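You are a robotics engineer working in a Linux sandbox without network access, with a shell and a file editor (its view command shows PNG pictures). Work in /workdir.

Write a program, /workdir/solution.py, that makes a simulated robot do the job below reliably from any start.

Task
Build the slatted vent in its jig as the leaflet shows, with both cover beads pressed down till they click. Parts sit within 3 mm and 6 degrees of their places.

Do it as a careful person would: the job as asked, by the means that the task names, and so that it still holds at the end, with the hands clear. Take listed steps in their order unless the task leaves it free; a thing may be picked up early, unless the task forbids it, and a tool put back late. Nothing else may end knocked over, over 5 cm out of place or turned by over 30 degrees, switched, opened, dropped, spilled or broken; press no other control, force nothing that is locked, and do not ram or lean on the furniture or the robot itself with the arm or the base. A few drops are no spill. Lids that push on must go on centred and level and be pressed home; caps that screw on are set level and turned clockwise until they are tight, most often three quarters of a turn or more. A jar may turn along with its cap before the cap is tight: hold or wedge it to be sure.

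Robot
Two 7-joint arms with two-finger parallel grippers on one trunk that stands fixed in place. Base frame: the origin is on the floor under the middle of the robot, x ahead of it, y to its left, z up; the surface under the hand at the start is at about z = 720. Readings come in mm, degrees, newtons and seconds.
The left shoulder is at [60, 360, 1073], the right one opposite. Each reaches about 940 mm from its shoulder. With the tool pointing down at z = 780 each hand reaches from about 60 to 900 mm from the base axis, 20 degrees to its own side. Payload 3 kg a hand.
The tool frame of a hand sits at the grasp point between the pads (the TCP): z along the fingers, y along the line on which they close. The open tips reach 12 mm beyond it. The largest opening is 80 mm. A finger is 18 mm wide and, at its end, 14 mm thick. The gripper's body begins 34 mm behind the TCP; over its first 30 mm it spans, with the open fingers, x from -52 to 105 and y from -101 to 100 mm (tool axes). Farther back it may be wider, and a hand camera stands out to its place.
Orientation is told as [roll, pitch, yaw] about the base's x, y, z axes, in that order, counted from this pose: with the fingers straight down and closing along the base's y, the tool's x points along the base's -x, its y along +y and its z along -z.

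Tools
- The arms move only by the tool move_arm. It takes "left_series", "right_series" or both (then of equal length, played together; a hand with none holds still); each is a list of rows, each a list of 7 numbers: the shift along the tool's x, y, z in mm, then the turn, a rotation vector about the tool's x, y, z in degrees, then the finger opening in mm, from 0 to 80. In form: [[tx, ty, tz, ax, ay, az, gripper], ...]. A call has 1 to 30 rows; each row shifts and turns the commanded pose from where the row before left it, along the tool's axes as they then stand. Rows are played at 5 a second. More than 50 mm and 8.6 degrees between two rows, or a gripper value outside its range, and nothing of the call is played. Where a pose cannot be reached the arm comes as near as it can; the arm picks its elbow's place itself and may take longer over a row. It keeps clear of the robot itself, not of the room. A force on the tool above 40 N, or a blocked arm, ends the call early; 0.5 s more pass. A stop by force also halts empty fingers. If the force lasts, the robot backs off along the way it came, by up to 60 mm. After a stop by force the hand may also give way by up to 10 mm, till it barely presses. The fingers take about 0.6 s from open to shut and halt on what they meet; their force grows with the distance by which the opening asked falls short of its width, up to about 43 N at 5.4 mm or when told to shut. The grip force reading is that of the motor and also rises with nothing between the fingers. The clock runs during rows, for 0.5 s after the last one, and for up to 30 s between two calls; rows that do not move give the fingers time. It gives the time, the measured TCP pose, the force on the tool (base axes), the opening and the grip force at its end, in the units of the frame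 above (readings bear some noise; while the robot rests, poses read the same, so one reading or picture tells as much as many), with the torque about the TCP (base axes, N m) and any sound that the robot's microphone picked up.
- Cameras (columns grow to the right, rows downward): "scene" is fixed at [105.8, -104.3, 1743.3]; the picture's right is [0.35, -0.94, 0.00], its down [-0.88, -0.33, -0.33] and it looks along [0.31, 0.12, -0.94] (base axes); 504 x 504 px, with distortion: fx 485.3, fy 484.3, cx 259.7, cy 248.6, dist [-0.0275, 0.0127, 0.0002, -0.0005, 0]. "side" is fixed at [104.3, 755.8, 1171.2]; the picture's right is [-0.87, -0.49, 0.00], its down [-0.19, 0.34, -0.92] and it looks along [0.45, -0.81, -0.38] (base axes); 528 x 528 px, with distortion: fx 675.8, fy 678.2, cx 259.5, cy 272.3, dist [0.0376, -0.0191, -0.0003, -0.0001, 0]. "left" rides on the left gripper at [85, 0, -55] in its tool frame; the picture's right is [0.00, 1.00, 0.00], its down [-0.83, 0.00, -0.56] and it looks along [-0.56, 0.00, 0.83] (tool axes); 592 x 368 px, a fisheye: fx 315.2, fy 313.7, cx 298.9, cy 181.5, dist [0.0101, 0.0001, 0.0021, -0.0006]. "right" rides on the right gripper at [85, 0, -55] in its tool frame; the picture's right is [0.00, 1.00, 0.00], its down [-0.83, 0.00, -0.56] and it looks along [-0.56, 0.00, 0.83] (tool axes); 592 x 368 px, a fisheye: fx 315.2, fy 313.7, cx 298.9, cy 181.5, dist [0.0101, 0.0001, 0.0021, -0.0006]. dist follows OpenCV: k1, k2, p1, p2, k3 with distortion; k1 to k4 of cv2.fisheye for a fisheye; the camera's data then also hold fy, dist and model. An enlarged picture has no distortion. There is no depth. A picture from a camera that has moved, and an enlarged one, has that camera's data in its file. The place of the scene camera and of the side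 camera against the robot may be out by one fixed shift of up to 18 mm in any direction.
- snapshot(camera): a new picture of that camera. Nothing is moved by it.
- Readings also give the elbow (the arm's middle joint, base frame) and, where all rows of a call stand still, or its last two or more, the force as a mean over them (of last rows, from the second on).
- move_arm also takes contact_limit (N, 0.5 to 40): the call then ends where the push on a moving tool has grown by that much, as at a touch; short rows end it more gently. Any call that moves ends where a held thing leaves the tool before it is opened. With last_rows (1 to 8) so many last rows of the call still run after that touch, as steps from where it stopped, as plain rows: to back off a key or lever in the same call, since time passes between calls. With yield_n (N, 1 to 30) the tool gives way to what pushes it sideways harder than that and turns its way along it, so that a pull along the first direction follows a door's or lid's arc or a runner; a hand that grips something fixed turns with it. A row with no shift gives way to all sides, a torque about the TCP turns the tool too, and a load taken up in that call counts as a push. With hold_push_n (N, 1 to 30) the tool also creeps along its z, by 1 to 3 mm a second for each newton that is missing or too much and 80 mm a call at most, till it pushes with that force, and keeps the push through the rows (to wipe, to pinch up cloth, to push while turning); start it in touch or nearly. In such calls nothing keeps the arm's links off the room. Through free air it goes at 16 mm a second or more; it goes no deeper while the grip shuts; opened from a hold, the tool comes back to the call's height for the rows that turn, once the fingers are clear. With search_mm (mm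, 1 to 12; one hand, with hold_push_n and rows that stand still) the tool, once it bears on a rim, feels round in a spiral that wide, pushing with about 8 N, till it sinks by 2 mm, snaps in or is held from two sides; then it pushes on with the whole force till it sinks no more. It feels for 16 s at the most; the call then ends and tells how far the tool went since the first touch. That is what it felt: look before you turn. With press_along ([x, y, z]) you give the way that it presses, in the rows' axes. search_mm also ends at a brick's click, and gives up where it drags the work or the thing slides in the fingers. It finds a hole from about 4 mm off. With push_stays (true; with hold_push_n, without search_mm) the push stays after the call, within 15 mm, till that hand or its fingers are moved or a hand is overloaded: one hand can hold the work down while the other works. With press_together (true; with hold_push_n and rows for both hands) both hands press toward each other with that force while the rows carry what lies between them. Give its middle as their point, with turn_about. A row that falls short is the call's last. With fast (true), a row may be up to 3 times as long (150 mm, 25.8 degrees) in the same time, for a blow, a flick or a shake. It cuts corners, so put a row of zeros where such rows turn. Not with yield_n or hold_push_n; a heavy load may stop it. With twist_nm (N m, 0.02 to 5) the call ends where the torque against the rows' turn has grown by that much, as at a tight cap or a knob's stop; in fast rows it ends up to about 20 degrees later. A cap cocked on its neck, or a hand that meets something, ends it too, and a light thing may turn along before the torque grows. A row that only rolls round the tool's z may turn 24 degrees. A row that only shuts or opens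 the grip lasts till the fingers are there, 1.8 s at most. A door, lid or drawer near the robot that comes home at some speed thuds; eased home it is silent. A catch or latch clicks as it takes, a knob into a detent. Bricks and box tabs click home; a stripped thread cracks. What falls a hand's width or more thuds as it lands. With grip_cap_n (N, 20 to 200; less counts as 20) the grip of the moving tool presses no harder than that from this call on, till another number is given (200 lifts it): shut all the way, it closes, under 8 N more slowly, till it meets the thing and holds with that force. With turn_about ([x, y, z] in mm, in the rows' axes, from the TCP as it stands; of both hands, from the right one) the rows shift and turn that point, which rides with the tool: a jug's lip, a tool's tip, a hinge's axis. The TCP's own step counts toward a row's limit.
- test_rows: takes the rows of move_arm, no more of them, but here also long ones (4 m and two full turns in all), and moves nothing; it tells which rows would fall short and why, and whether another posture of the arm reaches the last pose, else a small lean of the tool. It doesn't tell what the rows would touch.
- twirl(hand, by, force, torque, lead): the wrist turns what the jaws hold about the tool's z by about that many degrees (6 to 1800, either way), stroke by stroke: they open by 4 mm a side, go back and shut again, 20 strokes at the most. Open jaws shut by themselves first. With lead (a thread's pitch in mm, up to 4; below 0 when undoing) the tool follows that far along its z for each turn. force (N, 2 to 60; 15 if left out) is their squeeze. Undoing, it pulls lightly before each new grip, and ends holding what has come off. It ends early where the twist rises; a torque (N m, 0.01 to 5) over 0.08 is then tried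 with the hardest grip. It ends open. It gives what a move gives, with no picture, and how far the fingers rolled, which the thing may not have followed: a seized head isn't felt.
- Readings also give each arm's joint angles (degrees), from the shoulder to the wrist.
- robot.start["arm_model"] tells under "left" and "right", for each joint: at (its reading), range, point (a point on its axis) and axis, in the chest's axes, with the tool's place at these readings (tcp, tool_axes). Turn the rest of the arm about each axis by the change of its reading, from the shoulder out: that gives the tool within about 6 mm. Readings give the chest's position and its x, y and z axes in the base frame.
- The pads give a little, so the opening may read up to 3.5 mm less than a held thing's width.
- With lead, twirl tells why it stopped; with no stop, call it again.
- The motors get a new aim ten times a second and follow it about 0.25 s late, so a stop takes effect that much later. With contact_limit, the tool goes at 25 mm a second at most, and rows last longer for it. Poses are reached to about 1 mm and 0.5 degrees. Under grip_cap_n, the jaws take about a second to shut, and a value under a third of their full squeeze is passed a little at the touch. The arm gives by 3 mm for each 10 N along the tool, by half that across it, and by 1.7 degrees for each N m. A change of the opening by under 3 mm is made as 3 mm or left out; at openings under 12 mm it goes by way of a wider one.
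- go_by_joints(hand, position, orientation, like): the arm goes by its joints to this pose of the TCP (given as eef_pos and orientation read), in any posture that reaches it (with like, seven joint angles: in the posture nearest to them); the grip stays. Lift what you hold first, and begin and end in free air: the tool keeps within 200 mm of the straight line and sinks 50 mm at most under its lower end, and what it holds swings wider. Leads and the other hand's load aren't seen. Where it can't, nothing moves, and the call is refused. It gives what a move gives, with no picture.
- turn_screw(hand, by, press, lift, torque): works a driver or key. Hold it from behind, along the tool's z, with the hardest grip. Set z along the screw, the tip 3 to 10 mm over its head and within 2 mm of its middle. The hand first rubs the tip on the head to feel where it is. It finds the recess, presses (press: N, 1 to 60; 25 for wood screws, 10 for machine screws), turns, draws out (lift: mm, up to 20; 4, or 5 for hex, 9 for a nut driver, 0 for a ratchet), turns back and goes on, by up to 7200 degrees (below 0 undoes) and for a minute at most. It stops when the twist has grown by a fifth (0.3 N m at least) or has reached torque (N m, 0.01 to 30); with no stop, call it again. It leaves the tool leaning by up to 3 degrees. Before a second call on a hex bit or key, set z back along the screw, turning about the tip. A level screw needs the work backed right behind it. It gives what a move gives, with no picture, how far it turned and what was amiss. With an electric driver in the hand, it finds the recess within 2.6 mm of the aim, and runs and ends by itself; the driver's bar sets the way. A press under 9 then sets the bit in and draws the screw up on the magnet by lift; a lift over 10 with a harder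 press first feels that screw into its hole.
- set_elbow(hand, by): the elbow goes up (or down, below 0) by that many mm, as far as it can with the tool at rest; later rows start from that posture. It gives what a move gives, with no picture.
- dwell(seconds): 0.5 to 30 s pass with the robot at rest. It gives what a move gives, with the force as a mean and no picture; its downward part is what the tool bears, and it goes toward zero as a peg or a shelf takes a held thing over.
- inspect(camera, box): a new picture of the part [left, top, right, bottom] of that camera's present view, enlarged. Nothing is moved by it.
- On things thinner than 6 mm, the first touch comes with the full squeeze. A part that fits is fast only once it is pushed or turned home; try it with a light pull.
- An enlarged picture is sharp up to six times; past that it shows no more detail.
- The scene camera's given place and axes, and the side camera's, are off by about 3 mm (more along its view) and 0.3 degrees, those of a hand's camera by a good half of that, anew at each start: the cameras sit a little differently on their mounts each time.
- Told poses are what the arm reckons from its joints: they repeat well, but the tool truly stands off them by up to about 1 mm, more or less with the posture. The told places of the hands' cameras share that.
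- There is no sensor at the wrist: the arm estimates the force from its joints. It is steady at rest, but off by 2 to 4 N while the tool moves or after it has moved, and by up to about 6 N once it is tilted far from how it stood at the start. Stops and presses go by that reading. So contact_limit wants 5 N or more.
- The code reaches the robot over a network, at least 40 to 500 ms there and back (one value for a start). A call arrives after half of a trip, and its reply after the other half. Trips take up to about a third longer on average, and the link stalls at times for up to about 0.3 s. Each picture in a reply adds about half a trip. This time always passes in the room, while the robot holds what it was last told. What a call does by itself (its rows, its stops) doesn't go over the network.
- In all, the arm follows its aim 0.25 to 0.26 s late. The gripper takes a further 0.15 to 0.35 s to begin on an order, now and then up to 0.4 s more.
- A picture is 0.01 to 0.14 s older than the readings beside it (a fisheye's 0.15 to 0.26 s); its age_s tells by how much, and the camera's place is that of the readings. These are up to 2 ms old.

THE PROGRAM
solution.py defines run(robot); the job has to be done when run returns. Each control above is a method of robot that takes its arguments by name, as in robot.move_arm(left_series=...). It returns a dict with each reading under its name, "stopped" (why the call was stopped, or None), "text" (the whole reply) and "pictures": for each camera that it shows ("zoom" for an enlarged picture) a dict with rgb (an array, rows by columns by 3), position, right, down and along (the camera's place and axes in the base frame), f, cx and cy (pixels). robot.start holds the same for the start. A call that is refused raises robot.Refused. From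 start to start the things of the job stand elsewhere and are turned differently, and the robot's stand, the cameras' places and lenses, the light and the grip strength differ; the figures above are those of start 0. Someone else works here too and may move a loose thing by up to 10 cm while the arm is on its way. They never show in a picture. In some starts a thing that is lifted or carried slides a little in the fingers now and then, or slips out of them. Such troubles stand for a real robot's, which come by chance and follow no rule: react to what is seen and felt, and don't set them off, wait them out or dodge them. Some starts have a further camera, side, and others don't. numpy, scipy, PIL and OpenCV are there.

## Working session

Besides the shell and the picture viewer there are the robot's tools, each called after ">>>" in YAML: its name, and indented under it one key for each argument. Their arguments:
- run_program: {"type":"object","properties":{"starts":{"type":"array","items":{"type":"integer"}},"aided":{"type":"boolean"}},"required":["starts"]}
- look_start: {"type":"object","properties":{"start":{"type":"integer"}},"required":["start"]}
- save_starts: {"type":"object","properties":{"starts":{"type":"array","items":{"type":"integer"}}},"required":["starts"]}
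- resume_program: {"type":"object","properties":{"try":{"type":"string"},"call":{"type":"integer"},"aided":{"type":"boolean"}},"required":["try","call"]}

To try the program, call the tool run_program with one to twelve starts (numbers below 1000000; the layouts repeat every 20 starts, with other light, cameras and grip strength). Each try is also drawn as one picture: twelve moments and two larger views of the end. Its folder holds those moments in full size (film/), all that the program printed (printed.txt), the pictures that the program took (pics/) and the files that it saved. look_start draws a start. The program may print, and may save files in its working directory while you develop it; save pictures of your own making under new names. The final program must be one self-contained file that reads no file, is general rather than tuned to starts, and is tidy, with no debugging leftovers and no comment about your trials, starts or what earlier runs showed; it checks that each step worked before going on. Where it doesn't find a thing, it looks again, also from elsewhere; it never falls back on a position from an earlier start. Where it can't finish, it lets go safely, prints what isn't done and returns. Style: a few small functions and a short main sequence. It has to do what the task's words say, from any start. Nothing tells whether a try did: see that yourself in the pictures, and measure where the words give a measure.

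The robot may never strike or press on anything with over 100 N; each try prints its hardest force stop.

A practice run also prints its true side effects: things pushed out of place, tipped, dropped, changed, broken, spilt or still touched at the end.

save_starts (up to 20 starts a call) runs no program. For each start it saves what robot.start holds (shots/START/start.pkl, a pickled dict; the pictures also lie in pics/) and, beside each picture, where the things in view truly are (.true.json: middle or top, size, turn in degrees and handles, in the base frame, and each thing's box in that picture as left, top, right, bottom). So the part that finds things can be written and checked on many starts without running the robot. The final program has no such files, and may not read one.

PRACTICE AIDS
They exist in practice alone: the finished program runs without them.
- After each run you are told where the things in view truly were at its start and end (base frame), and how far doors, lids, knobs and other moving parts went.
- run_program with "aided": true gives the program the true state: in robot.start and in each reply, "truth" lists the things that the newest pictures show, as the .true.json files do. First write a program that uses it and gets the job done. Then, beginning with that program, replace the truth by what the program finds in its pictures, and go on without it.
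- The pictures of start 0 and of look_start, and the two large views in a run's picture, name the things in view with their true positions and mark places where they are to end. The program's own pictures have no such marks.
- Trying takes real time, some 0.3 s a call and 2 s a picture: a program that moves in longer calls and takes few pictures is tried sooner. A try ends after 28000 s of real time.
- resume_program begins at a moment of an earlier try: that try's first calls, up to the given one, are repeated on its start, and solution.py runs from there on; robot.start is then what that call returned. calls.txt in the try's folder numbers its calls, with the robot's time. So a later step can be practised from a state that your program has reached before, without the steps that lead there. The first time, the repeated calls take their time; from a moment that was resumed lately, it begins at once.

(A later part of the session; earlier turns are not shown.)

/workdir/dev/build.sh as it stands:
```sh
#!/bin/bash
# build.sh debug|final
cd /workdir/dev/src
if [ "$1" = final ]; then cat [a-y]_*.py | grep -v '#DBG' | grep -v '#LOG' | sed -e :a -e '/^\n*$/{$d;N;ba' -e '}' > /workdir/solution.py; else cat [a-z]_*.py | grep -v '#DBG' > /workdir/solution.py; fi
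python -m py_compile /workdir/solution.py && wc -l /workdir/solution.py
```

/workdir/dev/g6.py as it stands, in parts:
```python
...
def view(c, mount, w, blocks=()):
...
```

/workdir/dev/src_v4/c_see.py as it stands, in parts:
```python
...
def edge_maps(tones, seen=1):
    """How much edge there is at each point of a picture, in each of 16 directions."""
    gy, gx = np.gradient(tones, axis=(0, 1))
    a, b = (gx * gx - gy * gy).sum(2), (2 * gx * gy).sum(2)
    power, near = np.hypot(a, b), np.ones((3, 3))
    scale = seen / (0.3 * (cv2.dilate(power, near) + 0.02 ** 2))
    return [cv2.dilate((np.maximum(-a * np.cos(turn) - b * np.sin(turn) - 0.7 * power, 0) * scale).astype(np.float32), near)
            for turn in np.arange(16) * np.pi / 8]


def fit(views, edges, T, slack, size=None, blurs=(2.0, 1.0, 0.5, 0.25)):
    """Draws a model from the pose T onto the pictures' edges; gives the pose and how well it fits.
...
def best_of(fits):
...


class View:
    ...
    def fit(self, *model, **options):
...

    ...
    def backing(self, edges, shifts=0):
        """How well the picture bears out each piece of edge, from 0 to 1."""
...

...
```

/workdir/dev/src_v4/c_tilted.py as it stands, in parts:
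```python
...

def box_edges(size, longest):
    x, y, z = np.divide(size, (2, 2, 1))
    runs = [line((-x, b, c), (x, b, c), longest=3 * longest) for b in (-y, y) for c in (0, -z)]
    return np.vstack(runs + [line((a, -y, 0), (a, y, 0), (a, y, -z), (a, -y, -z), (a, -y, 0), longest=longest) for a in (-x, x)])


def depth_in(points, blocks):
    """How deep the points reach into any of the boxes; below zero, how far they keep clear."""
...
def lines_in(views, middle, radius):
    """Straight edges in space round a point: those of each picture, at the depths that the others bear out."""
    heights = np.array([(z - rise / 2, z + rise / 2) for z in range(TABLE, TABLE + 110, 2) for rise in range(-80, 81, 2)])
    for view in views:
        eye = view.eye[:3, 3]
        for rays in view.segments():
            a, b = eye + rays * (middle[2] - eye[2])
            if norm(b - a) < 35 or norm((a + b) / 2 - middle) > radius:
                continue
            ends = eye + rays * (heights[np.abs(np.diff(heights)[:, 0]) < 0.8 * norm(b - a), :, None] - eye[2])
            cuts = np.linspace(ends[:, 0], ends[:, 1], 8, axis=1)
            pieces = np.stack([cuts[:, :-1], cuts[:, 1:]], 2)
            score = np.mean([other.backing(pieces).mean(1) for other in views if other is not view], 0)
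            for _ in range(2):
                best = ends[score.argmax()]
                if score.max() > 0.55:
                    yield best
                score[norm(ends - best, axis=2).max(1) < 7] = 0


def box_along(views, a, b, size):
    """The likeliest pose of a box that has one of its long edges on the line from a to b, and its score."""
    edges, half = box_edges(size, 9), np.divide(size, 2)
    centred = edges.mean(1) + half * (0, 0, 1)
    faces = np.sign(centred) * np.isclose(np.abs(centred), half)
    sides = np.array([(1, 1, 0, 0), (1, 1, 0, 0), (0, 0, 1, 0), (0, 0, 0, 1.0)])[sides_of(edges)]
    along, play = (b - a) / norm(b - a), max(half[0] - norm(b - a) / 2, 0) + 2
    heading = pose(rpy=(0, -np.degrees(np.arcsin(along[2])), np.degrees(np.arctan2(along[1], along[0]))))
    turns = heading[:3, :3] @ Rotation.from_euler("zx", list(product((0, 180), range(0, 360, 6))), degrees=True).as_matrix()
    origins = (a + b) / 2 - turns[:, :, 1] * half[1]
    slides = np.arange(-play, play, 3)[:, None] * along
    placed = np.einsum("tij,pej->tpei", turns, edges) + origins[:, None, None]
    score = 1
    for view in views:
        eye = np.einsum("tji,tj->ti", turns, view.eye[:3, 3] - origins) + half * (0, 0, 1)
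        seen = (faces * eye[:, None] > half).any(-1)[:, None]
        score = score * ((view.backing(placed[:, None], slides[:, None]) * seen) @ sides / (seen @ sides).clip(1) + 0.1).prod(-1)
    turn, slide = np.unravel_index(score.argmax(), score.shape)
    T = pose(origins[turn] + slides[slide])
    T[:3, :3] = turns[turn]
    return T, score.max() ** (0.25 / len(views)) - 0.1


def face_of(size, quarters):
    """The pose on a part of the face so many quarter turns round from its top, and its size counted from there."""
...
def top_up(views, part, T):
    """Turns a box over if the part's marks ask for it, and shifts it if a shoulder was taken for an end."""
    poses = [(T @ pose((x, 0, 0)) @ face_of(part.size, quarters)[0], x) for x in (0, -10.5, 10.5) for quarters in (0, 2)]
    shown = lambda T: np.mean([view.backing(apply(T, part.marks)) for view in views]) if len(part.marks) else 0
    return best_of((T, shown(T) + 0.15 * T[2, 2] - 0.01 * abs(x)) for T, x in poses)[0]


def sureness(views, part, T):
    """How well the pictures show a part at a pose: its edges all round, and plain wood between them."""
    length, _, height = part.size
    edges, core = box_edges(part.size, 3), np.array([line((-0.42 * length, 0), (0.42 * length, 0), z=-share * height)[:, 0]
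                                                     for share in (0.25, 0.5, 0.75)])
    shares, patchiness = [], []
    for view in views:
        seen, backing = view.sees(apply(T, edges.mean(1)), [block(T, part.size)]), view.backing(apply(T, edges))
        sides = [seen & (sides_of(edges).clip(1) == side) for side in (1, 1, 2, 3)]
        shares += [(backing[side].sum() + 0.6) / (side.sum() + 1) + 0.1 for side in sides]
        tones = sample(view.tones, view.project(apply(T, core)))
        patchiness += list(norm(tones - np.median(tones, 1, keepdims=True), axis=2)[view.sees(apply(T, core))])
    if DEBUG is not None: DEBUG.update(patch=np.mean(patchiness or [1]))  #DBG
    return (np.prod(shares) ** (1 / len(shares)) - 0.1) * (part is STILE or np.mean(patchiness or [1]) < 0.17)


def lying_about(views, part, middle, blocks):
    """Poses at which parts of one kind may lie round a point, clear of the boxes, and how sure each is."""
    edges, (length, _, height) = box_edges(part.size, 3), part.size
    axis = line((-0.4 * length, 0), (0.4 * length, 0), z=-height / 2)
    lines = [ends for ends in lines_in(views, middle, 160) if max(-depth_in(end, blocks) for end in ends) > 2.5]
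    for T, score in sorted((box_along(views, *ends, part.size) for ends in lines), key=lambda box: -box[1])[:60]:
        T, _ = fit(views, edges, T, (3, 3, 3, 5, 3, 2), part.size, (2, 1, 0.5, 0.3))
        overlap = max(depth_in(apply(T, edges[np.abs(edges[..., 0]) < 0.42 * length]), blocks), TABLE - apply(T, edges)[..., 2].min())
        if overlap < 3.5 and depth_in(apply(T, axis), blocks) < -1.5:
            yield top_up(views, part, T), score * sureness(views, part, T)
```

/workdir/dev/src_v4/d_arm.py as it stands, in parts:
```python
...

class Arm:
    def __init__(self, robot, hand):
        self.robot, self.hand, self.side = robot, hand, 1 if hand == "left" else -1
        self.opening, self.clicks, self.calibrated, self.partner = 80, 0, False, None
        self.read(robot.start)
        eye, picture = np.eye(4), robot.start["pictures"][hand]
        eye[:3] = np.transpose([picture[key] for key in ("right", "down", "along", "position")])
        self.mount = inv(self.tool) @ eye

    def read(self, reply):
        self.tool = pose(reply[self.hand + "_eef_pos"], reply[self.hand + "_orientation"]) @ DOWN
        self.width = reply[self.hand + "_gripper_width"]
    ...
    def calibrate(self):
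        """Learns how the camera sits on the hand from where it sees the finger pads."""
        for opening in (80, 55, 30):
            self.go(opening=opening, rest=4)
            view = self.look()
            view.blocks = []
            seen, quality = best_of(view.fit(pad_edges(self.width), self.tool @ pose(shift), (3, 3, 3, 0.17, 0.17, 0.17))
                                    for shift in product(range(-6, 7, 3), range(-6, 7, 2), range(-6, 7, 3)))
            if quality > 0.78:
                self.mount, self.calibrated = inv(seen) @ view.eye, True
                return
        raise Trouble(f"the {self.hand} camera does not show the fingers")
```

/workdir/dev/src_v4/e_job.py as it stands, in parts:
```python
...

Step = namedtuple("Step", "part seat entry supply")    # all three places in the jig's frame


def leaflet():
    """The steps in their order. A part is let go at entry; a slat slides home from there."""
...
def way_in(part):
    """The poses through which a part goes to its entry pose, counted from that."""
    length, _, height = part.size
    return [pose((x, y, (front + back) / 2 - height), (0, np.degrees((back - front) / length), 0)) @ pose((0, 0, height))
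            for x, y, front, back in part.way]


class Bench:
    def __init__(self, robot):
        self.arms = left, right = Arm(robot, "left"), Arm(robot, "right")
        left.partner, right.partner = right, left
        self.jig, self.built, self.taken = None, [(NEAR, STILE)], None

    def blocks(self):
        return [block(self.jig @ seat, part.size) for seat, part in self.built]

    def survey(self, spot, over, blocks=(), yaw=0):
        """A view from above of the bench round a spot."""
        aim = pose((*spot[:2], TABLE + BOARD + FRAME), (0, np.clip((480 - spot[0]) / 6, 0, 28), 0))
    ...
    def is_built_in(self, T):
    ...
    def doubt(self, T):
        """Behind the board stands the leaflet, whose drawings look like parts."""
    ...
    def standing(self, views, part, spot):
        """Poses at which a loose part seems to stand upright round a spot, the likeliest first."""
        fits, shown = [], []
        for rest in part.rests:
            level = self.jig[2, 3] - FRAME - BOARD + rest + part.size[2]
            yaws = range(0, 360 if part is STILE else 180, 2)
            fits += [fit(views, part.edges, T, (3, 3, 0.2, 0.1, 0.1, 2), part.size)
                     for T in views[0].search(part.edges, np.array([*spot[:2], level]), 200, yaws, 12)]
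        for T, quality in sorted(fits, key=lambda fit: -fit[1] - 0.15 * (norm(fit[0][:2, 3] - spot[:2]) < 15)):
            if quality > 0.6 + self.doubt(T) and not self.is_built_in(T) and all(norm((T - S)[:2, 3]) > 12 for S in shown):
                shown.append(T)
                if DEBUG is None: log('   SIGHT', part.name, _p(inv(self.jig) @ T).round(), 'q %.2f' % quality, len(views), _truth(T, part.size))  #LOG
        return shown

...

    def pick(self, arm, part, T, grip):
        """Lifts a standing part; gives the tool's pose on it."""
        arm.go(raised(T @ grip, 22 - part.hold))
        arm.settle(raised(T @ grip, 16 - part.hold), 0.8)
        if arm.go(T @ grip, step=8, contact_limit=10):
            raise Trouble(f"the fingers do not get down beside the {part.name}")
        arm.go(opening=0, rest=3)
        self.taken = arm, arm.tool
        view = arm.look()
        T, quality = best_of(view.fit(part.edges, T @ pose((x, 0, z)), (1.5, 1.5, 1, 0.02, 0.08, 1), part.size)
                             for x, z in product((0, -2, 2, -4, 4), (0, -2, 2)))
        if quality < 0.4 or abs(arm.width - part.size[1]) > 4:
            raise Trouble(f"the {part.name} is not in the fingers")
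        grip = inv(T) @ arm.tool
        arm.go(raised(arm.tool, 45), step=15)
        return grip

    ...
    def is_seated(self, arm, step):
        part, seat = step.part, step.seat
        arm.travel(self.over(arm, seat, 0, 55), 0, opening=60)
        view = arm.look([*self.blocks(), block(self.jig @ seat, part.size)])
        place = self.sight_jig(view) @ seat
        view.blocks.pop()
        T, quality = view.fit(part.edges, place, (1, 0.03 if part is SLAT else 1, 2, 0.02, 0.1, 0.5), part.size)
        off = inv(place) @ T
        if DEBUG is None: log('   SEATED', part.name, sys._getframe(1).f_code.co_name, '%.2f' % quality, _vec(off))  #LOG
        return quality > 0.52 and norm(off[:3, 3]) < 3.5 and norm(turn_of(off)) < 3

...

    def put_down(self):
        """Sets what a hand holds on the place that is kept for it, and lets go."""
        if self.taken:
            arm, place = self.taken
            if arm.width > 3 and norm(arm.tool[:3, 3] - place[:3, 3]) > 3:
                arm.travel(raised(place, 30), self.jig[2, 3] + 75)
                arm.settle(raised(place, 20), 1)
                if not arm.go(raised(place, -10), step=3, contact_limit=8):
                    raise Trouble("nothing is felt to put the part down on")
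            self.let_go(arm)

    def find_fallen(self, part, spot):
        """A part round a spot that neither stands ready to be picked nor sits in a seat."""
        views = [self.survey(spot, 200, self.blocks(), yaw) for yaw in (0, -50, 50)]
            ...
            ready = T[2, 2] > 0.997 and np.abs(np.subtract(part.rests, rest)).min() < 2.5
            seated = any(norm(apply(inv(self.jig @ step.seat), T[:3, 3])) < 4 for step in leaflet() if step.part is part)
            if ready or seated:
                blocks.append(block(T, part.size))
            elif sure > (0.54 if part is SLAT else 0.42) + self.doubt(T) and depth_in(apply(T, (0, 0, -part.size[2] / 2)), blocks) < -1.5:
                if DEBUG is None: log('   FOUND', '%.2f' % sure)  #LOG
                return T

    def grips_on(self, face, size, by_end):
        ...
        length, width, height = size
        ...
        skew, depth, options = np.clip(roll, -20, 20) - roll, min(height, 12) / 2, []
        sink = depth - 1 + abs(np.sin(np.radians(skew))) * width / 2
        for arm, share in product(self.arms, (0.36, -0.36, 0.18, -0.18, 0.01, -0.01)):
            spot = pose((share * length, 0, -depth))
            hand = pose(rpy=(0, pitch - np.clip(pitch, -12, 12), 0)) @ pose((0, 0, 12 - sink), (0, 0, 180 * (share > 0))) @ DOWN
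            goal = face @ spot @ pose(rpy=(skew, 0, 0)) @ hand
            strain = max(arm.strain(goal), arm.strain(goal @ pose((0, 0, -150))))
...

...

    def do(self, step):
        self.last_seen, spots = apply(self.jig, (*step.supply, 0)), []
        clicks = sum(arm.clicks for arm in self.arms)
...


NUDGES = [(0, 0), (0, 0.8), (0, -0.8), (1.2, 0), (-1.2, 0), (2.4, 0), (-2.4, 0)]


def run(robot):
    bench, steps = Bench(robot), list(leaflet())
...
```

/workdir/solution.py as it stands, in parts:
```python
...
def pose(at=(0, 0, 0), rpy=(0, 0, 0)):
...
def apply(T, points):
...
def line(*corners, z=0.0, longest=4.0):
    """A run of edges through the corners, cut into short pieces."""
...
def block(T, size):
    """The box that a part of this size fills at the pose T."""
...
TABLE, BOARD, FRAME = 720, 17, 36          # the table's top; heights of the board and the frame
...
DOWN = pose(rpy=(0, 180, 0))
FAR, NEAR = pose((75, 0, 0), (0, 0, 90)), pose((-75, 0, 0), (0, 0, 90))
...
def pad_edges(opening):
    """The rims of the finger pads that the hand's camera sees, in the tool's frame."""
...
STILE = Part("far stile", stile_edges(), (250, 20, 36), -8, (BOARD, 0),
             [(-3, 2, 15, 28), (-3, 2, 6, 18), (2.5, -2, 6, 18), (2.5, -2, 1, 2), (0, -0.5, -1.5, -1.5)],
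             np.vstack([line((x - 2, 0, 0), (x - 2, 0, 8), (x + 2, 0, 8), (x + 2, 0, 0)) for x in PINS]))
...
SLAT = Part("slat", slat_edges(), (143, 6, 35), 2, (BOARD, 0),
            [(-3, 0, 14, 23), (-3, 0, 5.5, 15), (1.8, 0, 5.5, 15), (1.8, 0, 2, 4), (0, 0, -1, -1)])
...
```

```bash
cd /workdir/dev/src; python - <<'E'
import re
def sub(f, *pairs):
    s = open(f).read()
    for a, b in pairs:
        assert s.count(a) == 1, (f, a, s.count(a))
        s = s.replace(a, b)
    open(f, 'w').write(s)

sub('c_see.py',
("""    return [cv2.dilate((np.maximum(-a * np.cos(turn) - b * np.sin(turn) - 0.7 * power, 0) * scale).astype(np.float32), near)
            for turn in np.arange(16) * np.pi / 8]
""", """    ways = (-a * np.cos(turn) - b * np.sin(turn) - 0.7 * power for turn in np.arange(16) * np.pi / 8)
    return [cv2.dilate((np.maximum(way, 0) * scale).astype(np.float32), near) for way in ways]
"""))
sub('c_tilted.py',
("""def box_edges(size, longest):
    x, y, z = np.divide(size, (2, 2, 1))
    runs = [line((-x, b, c), (x, b, c), longest=3 * longest) for b in (-y, y) for c in (0, -z)]
    return np.vstack(runs + [line((a, -y, 0), (a, y, 0), (a, y, -z), (a, -y, -z), (a, -y, 0), longest=longest) for a in (-x, x)])
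""", """def box_edges(size, longest):
    x, y, z = np.divide(size, (2, 2, 1))
    runs = [line((-x, b, c), (x, b, c), longest=3 * longest) for b in (-y, y) for c in (0, -z)]
    ends = [line((a, -y, 0), (a, y, 0), (a, y, -z), (a, -y, -z), (a, -y, 0), longest=longest) for a in (-x, x)]
    return np.vstack(runs + ends)
"""),
("""    heights = np.array([(z - rise / 2, z + rise / 2) for z in range(TABLE, TABLE + 110, 2) for rise in range(-80, 81, 2)])
""", """    heights = np.array([(z - rise, z + rise) for z in range(TABLE, TABLE + 110, 2) for rise in range(-40, 41)], float)
"""),
("""    turns = heading[:3, :3] @ Rotation.from_euler("zx", list(product((0, 180), range(0, 360, 6))), degrees=True).as_matrix()
""", """    rolls = Rotation.from_euler("zx", list(product((0, 180), range(0, 360, 6))), degrees=True)
    turns = heading[:3, :3] @ rolls.as_matrix()
"""),
("""        score = score * ((view.backing(placed[:, None], slides[:, None]) * seen) @ sides / (seen @ sides).clip(1) + 0.1).prod(-1)
""", """        backing = view.backing(placed[:, None], slides[:, None]) * seen
        score = score * (backing @ sides / (seen @ sides).clip(1) + 0.1).prod(-1)
"""),
("""    poses = [(T @ pose((x, 0, 0)) @ face_of(part.size, quarters)[0], x) for x in (0, -10.5, 10.5) for quarters in (0, 2)]
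""", """    poses = [(T @ pose((x, 0, 0)) @ face_of(part.size, quarters)[0], x)
             for x, quarters in product((0, -10.5, 10.5), (0, 2))]
"""),
("""    edges, core = box_edges(part.size, 3), np.array([line((-0.42 * length, 0), (0.42 * length, 0), z=-share * height)[:, 0]
                                                     for share in (0.25, 0.5, 0.75)])
    shares, patchiness = [], []
""", """    core = [line((-0.42 * length, 0), (0.42 * length, 0), z=-share * height)[:, 0] for share in (0.25, 0.5, 0.75)]
    edges, shares, patchiness = box_edges(part.size, 3), [], []
"""),
("""        overlap = max(depth_in(apply(T, edges[np.abs(edges[..., 0]) < 0.42 * length]), blocks), TABLE - apply(T, edges)[..., 2].min())
""", """        overlap = max(depth_in(apply(T, waist), blocks), TABLE - apply(T, edges)[..., 2].min())
"""),
("""    axis = line((-0.4 * length, 0), (0.4 * length, 0), z=-height / 2)
""", """    axis = line((-0.4 * length, 0), (0.4 * length, 0), z=-height / 2)
    waist = edges[np.abs(edges[..., 0]) < 0.42 * length]
"""))
sub('d_arm.py',
("""            seen, quality = best_of(view.fit(pad_edges(self.width), self.tool @ pose(shift), (3, 3, 3, 0.17, 0.17, 0.17))
                                    for shift""", """            pads, slack = pad_edges(self.width), (3, 3, 3, 0.17, 0.17, 0.17)
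            seen, quality = best_of(view.fit(pads, self.tool @ pose(shift), slack)
                                    for shift"""),
("""class Arm:
    def __init__""", """class Arm:
    \"\"\"One arm, with its gripper and its camera.\"\"\"

    def __init__"""))
sub('e_job.py',
("""Step = namedtuple("Step", "part seat entry supply")    # all three places in the jig's frame
""", """Step = namedtuple("Step", "part seat entry supply")    # places in the jig's frame; supply is where to look first
NUDGES = [(0, 0), (0, 0.8), (0, -0.8), (1.2, 0), (-1.2, 0), (2.4, 0), (-2.4, 0)]
"""),
("""NUDGES = [(0, 0), (0, 0.8), (0, -0.8), (1.2, 0), (-1.2, 0), (2.4, 0), (-2.4, 0)]


def run""", "def run"),
("""    return [pose((x, y, (front + back) / 2 - height), (0, np.degrees((back - front) / length), 0)) @ pose((0, 0, height))
            for x, y, front, back in part.way]
""", """    feet = [pose((x, y, (front + back) / 2 - height), (0, np.degrees((back - front) / length), 0))
            for x, y, front, back in part.way]
    return [foot @ pose((0, 0, height)) for foot in feet]
"""),
("""class Bench:
    def __init__""", """class Bench:
    \"\"\"The two arms, the jig, what is built so far, and the place kept for what a hand holds.\"\"\"

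    def __init__"""),
("""        self.jig, self.built, self.taken = None, [(NEAR, STILE)], None

""", """        self.jig, self.built, self.taken, self.last_seen = None, [(NEAR, STILE)], None, None

    # ------------------------------------------------------------ finding

"""),
("""            if quality > 0.6 + self.doubt(T) and not self.is_built_in(T) and all(norm((T - S)[:2, 3]) > 12 for S in shown):
""", """            new = all(norm((T - other)[:2, 3]) > 12 for other in shown)
            if new and quality > 0.6 + self.doubt(T) and not self.is_built_in(T):
"""),
("""\"\"\"The arm that takes a part at T to its seat most easily, the part's pose as it faces that arm, and the grip.\"\"\"""",
 """\"\"\"The arm that brings a part at T to its seat most easily, the part's pose as it faces it, and the grip.\"\"\""""),
("""    def pick(self, arm""", """    # ------------------------------------------------------------ fitting

    def pick(self, arm"""),
("""        T, quality = view.fit(part.edges, place, (1, 0.03 if part is SLAT else 1, 2, 0.02, 0.1, 0.5), part.size)
""", """        slack = (1, 0.03, 2, 0.02, 0.1, 0.05) if part is SLAT else (1, 1, 2, 0.02, 0.1, 0.5)
        T, quality = view.fit(part.edges, place, slack, part.size)
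"""),
("""    def put_down(self):""", """    # ------------------------------------------------------------ putting things right

    def put_down(self):"""),
("""            seated = any(norm(apply(inv(self.jig @ step.seat), T[:3, 3])) < 4 for step in leaflet() if step.part is part)
            if ready or seated:
                blocks.append(block(T, part.size))
            elif sure > (0.54 if part is SLAT else 0.42) + self.doubt(T) and depth_in(apply(T, (0, 0, -part.size[2] / 2)), blocks) < -1.5:
""", """            seated = any(norm((self.jig @ step.seat - T)[:3, 3]) < 4 for step in leaflet() if step.part is part)
            clear = depth_in(apply(T, (0, 0, -part.size[2] / 2)), blocks) < -1.5
            if ready or seated:
                blocks.append(block(T, part.size))
            elif clear and sure > (0.54 if part is SLAT else 0.42) + self.doubt(T):
"""),
("""            hand = pose(rpy=(0, pitch - np.clip(pitch, -12, 12), 0)) @ pose((0, 0, 12 - sink), (0, 0, 180 * (share > 0))) @ DOWN
""", """            hand = lean @ pose((0, 0, 12 - sink), (0, 0, 180 * (share > 0))) @ DOWN
"""),
("""        sink = depth - 1 + abs(np.sin(np.radians(skew))) * width / 2
""", """        sink = depth - 1 + abs(np.sin(np.radians(skew))) * width / 2
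        lean = pose(rpy=(0, pitch - np.clip(pitch, -12, 12), 0))
"""),
("""    def do(self, step):
""", """    # ------------------------------------------------------------ one step of the leaflet

    def do(self, step):
        \"\"\"Finds, picks, inserts and checks one part; after any trouble, looks round and tries again.\"\"\"
"""))
E
cd ..; ./build.sh final; awk '{ if (length($0) > 120) print NR": "length($0) }' ../solution.py; cat z_drop2.py
```

```text
881 /workdir/solution.py

# ---- induced drops
import random
_rng = random.Random(); _plan = {}
_go2 = Arm.go
def _dropping_go(self, *goals, **k):
    b = _S['bench']; f = sys._getframe(1); who = f.f_code.co_name
    mode = _plan.get(len(b.built) - 1)
    if mode and b.taken and b.taken[0] is self and goals and ((who == 'pick' and mode != 'carry') or (who == 'travel' and mode == 'carry')):
        del _plan[len(b.built) - 1]
        rows = [r for p, q in zip((self.tool, *goals), goals) for r in rows_between(p, q, k.get('step', 40))] + [[0] * 6] * 3
        n = _rng.randrange(1, len(rows) - 2); w = self.width + 10
        if mode == 'topple':
            s = _rng.choice((-1, 1)); rows = rows[:3] + [[0, 0, 0, 7 * s, 0, 0]] * 4 + [[0] * 6] * 3; n = 7
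        rows = [[*map(float, r), 0.0 if i < n else w] for i, r in enumerate(rows[:n + 3])]
        self.read(self.robot.move_arm(**{self.hand + '_series': rows[:30]})); self.opening = 0; _go2(self, rest=4)
        raise Trouble(f'DROP {len(b.built) - 1} {mode} {n}')
    return _go2(self, *goals, **k)
Arm.go = _dropping_go
_run0 = _run
def _run(robot):
    _rng.seed(int(robot.start['left_eef_pos'][0] * 10) + SEED)
    for i in {_rng.choice([0, 1, 2]), *_rng.sample(range(11), COUNT)}: _plan[i] = _rng.choice(['lift', 'carry', 'carry', 'topple'])
    log('PLAN', _plan); _run0(robot)
```

```bash
cd /workdir/dev; ./build.sh debug; grep -l 'left the tool' ../runs/01[589]*/printed.txt
```

```text
966 /workdir/solution.py
../runs/015_start100/printed.txt
../runs/015_start103/printed.txt
../runs/015_start106/printed.txt
../runs/015_start117/printed.txt
../runs/018_start118/printed.txt
../runs/018_start124/printed.txt
../runs/018_start130/printed.txt
../runs/019_start147/printed.txt
```

>>> run_program:
  starts: [100,103,106,116,117,118,124,147]
  aided: true

```text
start 100: the program ran to its end; ended at 665 s after 433 calls; force stops 0; side effects: none; picture: runs/026_start100/film.png
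truly, at the start (base frame, mm): far vent stile middle [622.0, 176.0, 759.0], turned -86.0 degrees; dovetailed rail middle [411.0, -359.0, 738.0], turned -58.0 degrees; dovetailed rail middle [367.0, -167.0, 755.0], turned 82.0 degrees; vent slat middle [345.0, 275.0, 754.0], turned 0.0 degrees; vent slat middle [387.0, 275.0, 754.0], turned 0.0 degrees; vent slat middle [429.0, 275.0, 754.0], turned 0.0 degrees; vent slat middle [471.0, 275.0, 754.0], turned 0.0 degrees; vent slat middle [513.0, 275.0, 754.0], turned 0.0 degrees; vent slat middle [555.0, 275.0, 754.0], turned 0.0 degrees; walnut cover bead middle [440.0, -218.0, 753.0], turned 0.0 degrees; walnut cover bead middle [440.0, -265.0, 753.0], turned 0.0 degrees; vent leaflet middle [788.0, 43.0, 853.0], turned -93.0 degrees; vent kit board middle [460.0, 40.0, 734.0], turned -90.0 degrees; buffing cloth middle [798.0, -364.0, 739.0], its own corners [[778.0, -212.0, 729.0], [787.0, -374.0, 721.0], [846.0, -472.0, 721.0], [724.0, -336.0, 721.0]], 27% lying open; near vent stile middle [325.0, 40.0, 759.0], turned -90.0 degrees; folded orange t-shirt middle [470.0, 611.0, 749.0], turned -89.0 degrees
truly, at the end (base frame, mm): far vent stile middle [476.0, 40.0, 759.0], turned -90.0 degrees; dovetailed rail middle [400.0, 148.0, 755.0], turned -90.0 degrees; dovetailed rail middle [401.0, -68.0, 755.0], turned 90.0 degrees; vent slat middle [400.0, 25.0, 756.0], turned -90.0 degrees; vent slat middle [400.0, -35.0, 756.0], turned 90.0 degrees; vent slat middle [400.0, -5.0, 756.0], turned 90.0 degrees; vent slat middle [400.0, 115.0, 756.0], turned 90.0 degrees; vent slat middle [400.0, 85.0, 756.0], turned 90.0 degrees; vent slat middle [400.0, 55.0, 756.0], turned 90.0 degrees; walnut cover bead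 middle [325.0, 40.0, 778.0], turned 90.0 degrees; walnut cover bead middle [476.0, 40.0, 778.0], turned 90.0 degrees; folded orange t-shirt middle [470.0, 611.0, 749.0], turned -89.0 degrees; folded orange t-shirt middle [476.0, 603.0, 729.0], turned -91.0 degrees; orange t-shirt middle [774.0, 619.0, 763.0], its own corners (two of the hem, then the upper outer ends) [[684.0, 595.0, 723.0], [780.0, 630.0, 722.0], [687.0, 509.0, 729.0], [707.0, 676.0, 721.0]], the middle of its top edge [877.0, 588.0, 722.0], 12% lying open
the rail does not go in
right arm stopped: stopped in row 4 (right hand): the held thing left the tool; the commanded pose is now the measured one
The vent is built.
calls 433 pics 92 sim 665 real 809

start 103: the program ran to its end; ended at 689 s after 361 calls; force stops 0; side effects: none; picture: runs/026_start103/film.png
truly, at the start (base frame, mm): far vent stile middle [710.0, -10.0, 759.0], turned -90.0 degrees; dovetailed rail middle [527.0, -200.0, 755.0], turned -90.0 degrees; dovetailed rail middle [693.0, -200.0, 755.0], turned -90.0 degrees; vent slat middle [495.0, 225.0, 754.0], turned 0.0 degrees; vent slat middle [537.0, 225.0, 754.0], turned 0.0 degrees; vent slat middle [579.0, 225.0, 754.0], turned 0.0 degrees; vent slat middle [621.0, 225.0, 754.0], turned 0.0 degrees; vent slat middle [663.0, 225.0, 754.0], turned 0.0 degrees; vent slat middle [705.0, 225.0, 754.0], turned 0.0 degrees; walnut cover bead middle [590.0, -268.0, 753.0], turned 0.0 degrees; walnut cover bead middle [590.0, -315.0, 753.0], turned 0.0 degrees; near vent stile middle [475.0, -10.0, 759.0], turned -90.0 degrees; vent kit board middle [610.0, -10.0, 734.0], turned -90.0 degrees; folded orange t-shirt middle [620.0, 561.0, 749.0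], turned -89.0 degrees; folded orange t-shirt middle [626.0, 553.0, 729.0], turned -91.0 degrees
truly, at the end (base frame, mm): far vent stile middle [626.0, -9.0, 759.0], turned -90.0 degrees; dovetailed rail middle [527.0, -228.0, 746.0], turned 12.0 degrees; dovetailed rail middle [693.0, -200.0, 755.0], turned -90.0 degrees; vent slat middle [495.0, 225.0, 754.0], turned 0.0 degrees; vent slat middle [537.0, 225.0, 754.0], turned 0.0 degrees; vent slat middle [579.0, 225.0, 754.0], turned 0.0 degrees; vent slat middle [621.0, 225.0, 754.0], turned 0.0 degrees; vent slat middle [663.0, 225.0, 754.0], turned 0.0 degrees; vent slat middle [705.0, 225.0, 754.0], turned 0.0 degrees; walnut cover bead middle [592.0, -270.0, 753.0], turned 0.0 degrees; walnut cover bead middle [590.0, -315.0, 753.0], turned 0.0 degrees; folded orange t-shirt middle [620.0, 561.0, 749.0], turned -89.0 degrees; folded orange t-shirt middle [626.0, 553.0, 729.0], turned -91.0 degrees
right arm stopped: stopped in row 3 (right hand): the held thing left the tool; the commanded pose is now the measured one
the fingers do not get down beside the fallen part
the fingers do not get down beside the fallen part
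the fingers do not get down beside the fallen part
the fingers do not get down beside the fallen part
the fingers do not get down beside the fallen part
the fingers do not get down beside the fallen part
the fingers do not get down beside the fallen part
a rail could not be fitted. Not fitted: rail, rail, slat, slat, slat, slat, slat, slat, cover bead, cover bead
calls 361 pics 34 sim 689 real 667

start 106: the program ran to its end; ended at 501 s after 322 calls; force stops 0; side effects: none; picture: runs/026_start106/film.png
truly, at the start (base frame, mm): far vent stile middle [560.0, -10.0, 759.0], turned -90.0 degrees; dovetailed rail middle [336.0, -197.0, 755.0], turned -111.0 degrees; dovetailed rail middle [543.0, -200.0, 755.0], turned -90.0 degrees; vent slat middle [345.0, 225.0, 754.0], turned 0.0 degrees; vent slat middle [387.0, 225.0, 754.0], turned 0.0 degrees; vent slat middle [429.0, 225.0, 754.0], turned 0.0 degrees; vent slat middle [471.0, 225.0, 754.0], turned 0.0 degrees; vent slat middle [513.0, 225.0, 754.0], turned 0.0 degrees; vent slat middle [555.0, 225.0, 754.0], turned 0.0 degrees; walnut cover bead middle [440.0, -268.0, 753.0], turned 0.0 degrees; walnut cover bead middle [440.0, -315.0, 753.0], turned 0.0 degrees; vent leaflet middle [783.0, 79.0, 853.0], turned -94.0 degrees; vent kit board middle [460.0, -10.0, 734.0], turned -90.0 degrees; buffing cloth middle [798.0, -414.0, 739.0], its own corners [[778.0, -262.0, 729.0], [787.0, -424.0, 721.0], [845.0, -523.0, 721.0], [724.0, -386.0, 721.0]], 27% lying open; near vent stile middle [325.0, -10.0, 759.0], turned -90.0 degrees
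truly, at the end (base frame, mm): far vent stile middle [476.0, -10.0, 759.0], turned -90.0 degrees; dovetailed rail middle [401.0, -118.0, 755.0], turned -90.0 degrees; dovetailed rail middle [401.0, 98.0, 755.0], turned -90.0 degrees; vent slat middle [400.0, 5.0, 756.0], turned -90.0 degrees; vent slat middle [400.0, 35.0, 756.0], turned 90.0 degrees; vent slat middle [401.0, 65.0, 756.0], turned 90.0 degrees; vent slat middle [401.0, -85.0, 756.0], turned 90.0 degrees; vent slat middle [401.0, -55.0, 756.0], turned 90.0 degrees; vent slat middle [400.0, -25.0, 756.0], turned 90.0 degrees; walnut cover bead middle [325.0, -10.0, 778.0], turned 90.0 degrees; walnut cover bead middle [476.0, -10.0, 778.0], turned 90.0 degrees; folded orange t-shirt middle [470.0, 561.0, 749.0], turned -89.0 degrees; folded orange t-shirt middle [476.0, 553.0, 729.0], turned -91.0 degrees; orange t-shirt middle [775.0, 569.0, 763.0], its own corners (two of the hem, then the upper outer ends) [[684.0, 545.0, 723.0], [780.0, 580.0, 722.0], [687.0, 459.0, 729.0], [707.0, 626.0, 721.0]], the middle of its top edge [878.0, 537.0, 722.0], 12% lying open
The vent is built.
calls 322 pics 70 sim 501 real 599

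start 116: the program ran to its end; ended at 449 s after 304 calls; force stops 0; side effects: none; picture: runs/026_start116/film.png
truly, at the start (base frame, mm): far vent stile middle [610.0, -10.0, 759.0], turned -90.0 degrees; dovetailed rail middle [427.0, -200.0, 755.0], turned -90.0 degrees; dovetailed rail middle [593.0, -200.0, 755.0], turned -90.0 degrees; vent slat middle [395.0, 225.0, 754.0], turned 0.0 degrees; vent slat middle [437.0, 225.0, 754.0], turned 0.0 degrees; vent slat middle [479.0, 225.0, 754.0], turned 0.0 degrees; vent slat middle [521.0, 225.0, 754.0], turned 0.0 degrees; vent slat middle [563.0, 225.0, 754.0], turned 0.0 degrees; vent slat middle [605.0, 225.0, 754.0], turned 0.0 degrees; walnut cover bead middle [490.0, -268.0, 753.0], turned 0.0 degrees; walnut cover bead middle [490.0, -315.0, 753.0], turned 0.0 degrees; vent leaflet middle [821.0, -25.0, 853.0], turned -85.0 degrees; folded orange t-shirt middle [520.0, 561.0, 749.0], turned -89.0 degrees; folded orange t-shirt middle [526.0, 553.0, 729.0], turned -91.0 degrees; vent kit board middle [510.0, -10.0, 734.0], turned -90.0 degrees; buffing cloth middle [848.0, -414.0, 739.0], its own corners [[828.0, -262.0, 729.0], [837.0, -424.0, 721.0], [895.0, -523.0, 721.0], [774.0, -386.0, 721.0]], 27% lying open
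truly, at the end (base frame, mm): far vent stile middle [526.0, -10.0, 759.0], turned -90.0 degrees; dovetailed rail middle [451.0, -118.0, 755.0], turned -90.0 degrees; dovetailed rail middle [451.0, 98.0, 755.0], turned -90.0 degrees; vent slat middle [450.0, 5.0, 756.0], turned 90.0 degrees; vent slat middle [451.0, 35.0, 756.0], turned 90.0 degrees; vent slat middle [450.0, -85.0, 756.0], turned 90.0 degrees; vent slat middle [450.0, 65.0, 756.0], turned 90.0 degrees; vent slat middle [451.0, -25.0, 756.0], turned 90.0 degrees; vent slat middle [451.0, -55.0, 756.0], turned 90.0 degrees; walnut cover bead middle [375.0, -10.0, 778.0], turned 90.0 degrees; walnut cover bead middle [526.0, -10.0, 778.0], turned 90.0 degrees; folded orange t-shirt middle [520.0, 561.0, 749.0], turned -89.0 degrees; folded orange t-shirt middle [526.0, 553.0, 729.0], turned -91.0 degrees
The vent is built.
calls 304 pics 70 sim 449 real 549

start 117: the program ran to its end; ended at 514 s after 330 calls; force stops 0; side effects: none; picture: runs/026_start117/film.png
truly, at the start (base frame, mm): far vent stile middle [560.0, -10.0, 759.0], turned -90.0 degrees; dovetailed rail middle [377.0, -200.0, 755.0], turned -90.0 degrees; dovetailed rail middle [543.0, -200.0, 755.0], turned -90.0 degrees; vent slat middle [345.0, 225.0, 754.0], turned 0.0 degrees; vent slat middle [387.0, 225.0, 754.0], turned 0.0 degrees; vent slat middle [429.0, 225.0, 754.0], turned 0.0 degrees; vent slat middle [471.0, 225.0, 754.0], turned 0.0 degrees; vent slat middle [513.0, 225.0, 754.0], turned 0.0 degrees; vent slat middle [555.0, 225.0, 754.0], turned 0.0 degrees; walnut cover bead middle [440.0, -268.0, 753.0], turned 0.0 degrees; walnut cover bead middle [440.0, -315.0, 753.0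], turned 0.0 degrees; vent kit board middle [460.0, -10.0, 734.0], turned -90.0 degrees; folded orange t-shirt middle [470.0, 561.0, 749.0], turned -89.0 degrees; folded orange t-shirt middle [476.0, 553.0, 729.0], turned -91.0 degrees; near vent stile middle [325.0, -10.0, 759.0], turned -90.0 degrees; vent leaflet middle [779.0, 101.0, 853.0], turned -85.0 degrees
truly, at the end (base frame, mm): far vent stile middle [476.0, -10.0, 759.0], turned -90.0 degrees; dovetailed rail middle [400.0, -118.0, 755.0], turned 90.0 degrees; dovetailed rail middle [400.0, 98.0, 755.0], turned -90.0 degrees; vent slat middle [399.0, 5.0, 756.0], turned -90.0 degrees; vent slat middle [400.0, 35.0, 756.0], turned 90.0 degrees; vent slat middle [399.0, 65.0, 756.0], turned 90.0 degrees; vent slat middle [400.0, -25.0, 756.0], turned 90.0 degrees; vent slat middle [399.0, -85.0, 756.0], turned 90.0 degrees; vent slat middle [400.0, -55.0, 756.0], turned 90.0 degrees; walnut cover bead middle [325.0, -10.0, 778.0], turned 90.0 degrees; walnut cover bead middle [476.0, -10.0, 778.0], turned 90.0 degrees; folded orange t-shirt middle [470.0, 561.0, 749.0], turned -89.0 degrees; folded orange t-shirt middle [476.0, 553.0, 729.0], turned -91.0 degrees; orange t-shirt middle [775.0, 569.0, 763.0], its own corners (two of the hem, then the upper outer ends) [[684.0, 545.0, 723.0], [780.0, 580.0, 722.0], [687.0, 459.0, 729.0], [707.0, 626.0, 721.0]], the middle of its top edge [878.0, 537.0, 722.0], 12% lying open
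The vent is built.
calls 330 pics 70 sim 514 real 609

start 118: the program ran to its end; ended at 591 s after 374 calls; force stops 0; side effects: none; picture: runs/026_start118/film.png
truly, at the start (base frame, mm): far vent stile middle [610.0, 140.0, 759.0], turned -90.0 degrees; dovetailed rail middle [427.0, -50.0, 755.0], turned -90.0 degrees; dovetailed rail middle [593.0, -50.0, 755.0], turned -90.0 degrees; vent slat middle [395.0, 375.0, 754.0], turned 0.0 degrees; vent slat middle [437.0, 375.0, 754.0], turned 0.0 degrees; vent slat middle [479.0, 375.0, 754.0], turned 0.0 degrees; vent slat middle [521.0, 375.0, 754.0], turned 0.0 degrees; vent slat middle [563.0, 375.0, 754.0], turned 0.0 degrees; vent slat middle [605.0, 375.0, 754.0], turned 0.0 degrees; walnut cover bead middle [490.0, -118.0, 753.0], turned 0.0 degrees; walnut cover bead middle [490.0, -165.0, 753.0], turned 0.0 degrees; near vent stile middle [375.0, 140.0, 759.0], turned -90.0 degrees; vent kit board middle [510.0, 140.0, 734.0], turned -90.0 degrees
truly, at the end (base frame, mm): far vent stile middle [526.0, 140.0, 759.0], turned -90.0 degrees; dovetailed rail middle [451.0, 32.0, 755.0], turned 90.0 degrees; dovetailed rail middle [451.0, 248.0, 755.0], turned -90.0 degrees; vent slat middle [449.0, 155.0, 756.0], turned 90.0 degrees; vent slat middle [450.0, 185.0, 756.0], turned 90.0 degrees; vent slat middle [451.0, 215.0, 756.0], turned 90.0 degrees; vent slat middle [451.0, 65.0, 756.0], turned 90.0 degrees; vent slat middle [450.0, 95.0, 756.0], turned 90.0 degrees; vent slat middle [450.0, 125.0, 756.0], turned 90.0 degrees; walnut cover bead middle [375.0, 141.0, 778.0], turned 90.0 degrees; walnut cover bead middle [526.0, 140.0, 778.0], turned 90.0 degrees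; folded orange t-shirt middle [520.0, 711.0, 749.0], turned -89.0 degrees; folded orange t-shirt middle [526.0, 703.0, 729.0], turned -91.0 degrees
left arm stopped: stopped in row 3 (left hand): the held thing left the tool; the commanded pose is now the measured one
The vent is built.
calls 374 pics 77 sim 591 real 696

start 124: the program ran to its end; ended at 437 s after 312 calls; force stops 0; side effects: none; picture: runs/026_start124/film.png
truly, at the start (base frame, mm): far vent stile middle [610.0, 40.0, 759.0], turned -90.0 degrees; dovetailed rail middle [427.0, -150.0, 755.0], turned -90.0 degrees; dovetailed rail middle [593.0, -150.0, 755.0], turned -90.0 degrees; vent slat middle [395.0, 275.0, 754.0], turned 0.0 degrees; vent slat middle [437.0, 275.0, 754.0], turned 0.0 degrees; vent slat middle [479.0, 275.0, 754.0], turned 0.0 degrees; vent slat middle [521.0, 275.0, 754.0], turned 0.0 degrees; vent slat middle [563.0, 275.0, 754.0], turned 0.0 degrees; vent slat middle [605.0, 275.0, 754.0], turned 0.0 degrees; walnut cover bead middle [490.0, -218.0, 753.0], turned 0.0 degrees; walnut cover bead middle [490.0, -265.0, 753.0], turned 0.0 degrees; vent leaflet middle [824.0, 46.0, 853.0], turned -94.0 degrees; folded orange t-shirt middle [520.0, 611.0, 749.0], turned -89.0 degrees; folded orange t-shirt middle [526.0, 603.0, 729.0], turned -91.0 degrees; vent kit board middle [510.0, 40.0, 734.0], turned -90.0 degrees; orange t-shirt middle [824.0, 619.0, 763.0], its own corners (two of the hem, then the upper outer ends) [[734.0, 595.0, 723.0], [830.0, 630.0, 722.0], [737.0, 509.0, 729.0], [757.0, 676.0, 721.0]], the middle of its top edge [927.0, 588.0, 722.0], 12% lying open
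truly, at the end (base frame, mm): far vent stile middle [526.0, 40.0, 759.0], turned -90.0 degrees; dovetailed rail middle [451.0, -68.0, 755.0], turned -90.0 degrees; dovetailed rail middle [451.0, 148.0, 755.0], turned -90.0 degrees; vent slat middle [450.0, 55.0, 756.0], turned 90.0 degrees; vent slat middle [450.0, 85.0, 756.0], turned 90.0 degrees; vent slat middle [451.0, 115.0, 756.0], turned 90.0 degrees; vent slat middle [449.0, -35.0, 756.0], turned 90.0 degrees; vent slat middle [450.0, -5.0, 756.0], turned 90.0 degrees; vent slat middle [451.0, 25.0, 756.0], turned 90.0 degrees; walnut cover bead middle [375.0, 40.0, 778.0], turned 90.0 degrees; walnut cover bead middle [526.0, 40.0, 778.0], turned 90.0 degrees; folded orange t-shirt middle [520.0, 611.0, 749.0], turned -89.0 degrees; folded orange t-shirt middle [526.0, 603.0, 729.0], turned -91.0 degrees
The vent is built.
calls 312 pics 70 sim 437 real 564

start 147: the program ran to its end; ended at 422 s after 320 calls; force stops 1, the hardest at 40 N; side effects: none; picture: runs/026_start147/film.png
truly, at the start (base frame, mm): far vent stile middle [660.0, 40.0, 759.0], turned -90.0 degrees; dovetailed rail middle [477.0, -150.0, 755.0], turned -90.0 degrees; dovetailed rail middle [643.0, -150.0, 755.0], turned -90.0 degrees; vent slat middle [445.0, 275.0, 754.0], turned 0.0 degrees; vent slat middle [487.0, 275.0, 754.0], turned 0.0 degrees; vent slat middle [529.0, 275.0, 754.0], turned 0.0 degrees; vent slat middle [571.0, 275.0, 754.0], turned 0.0 degrees; vent slat middle [613.0, 275.0, 754.0], turned 0.0 degrees; vent slat middle [655.0, 275.0, 754.0], turned 0.0 degrees; walnut cover bead middle [540.0, -218.0, 753.0], turned 0.0 degrees; walnut cover bead middle [540.0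, -265.0, 753.0], turned 0.0 degrees; near vent stile middle [425.0, 40.0, 759.0], turned -90.0 degrees; vent kit board middle [560.0, 40.0, 734.0], turned -90.0 degrees; folded orange t-shirt middle [570.0, 611.0, 749.0], turned -89.0 degrees; folded orange t-shirt middle [576.0, 603.0, 729.0], turned -91.0 degrees; vent leaflet middle [869.0, 39.0, 853.0], turned -98.0 degrees
truly, at the end (base frame, mm): far vent stile middle [576.0, 39.0, 759.0], turned -90.0 degrees; dovetailed rail middle [500.0, -68.0, 755.0], turned -90.0 degrees; dovetailed rail middle [500.0, 148.0, 755.0], turned -90.0 degrees; vent slat middle [500.0, -36.0, 756.0], turned 90.0 degrees; vent slat middle [500.0, 54.0, 756.0], turned 90.0 degrees; vent slat middle [500.0, -6.0, 756.0], turned 90.0 degrees; vent slat middle [500.0, 84.0, 756.0], turned 90.0 degrees; vent slat middle [500.0, 24.0, 756.0], turned 90.0 degrees; vent slat middle [500.0, 114.0, 756.0], turned 90.0 degrees; walnut cover bead middle [425.0, 40.0, 778.0], turned 90.0 degrees; walnut cover bead middle [576.0, 39.0, 778.0], turned 90.0 degrees; folded orange t-shirt middle [570.0, 611.0, 749.0], turned -89.0 degrees; folded orange t-shirt middle [576.0, 603.0, 729.0], turned -91.0 degrees
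The vent is built.
calls 320 pics 70 sim 422 real 531
```

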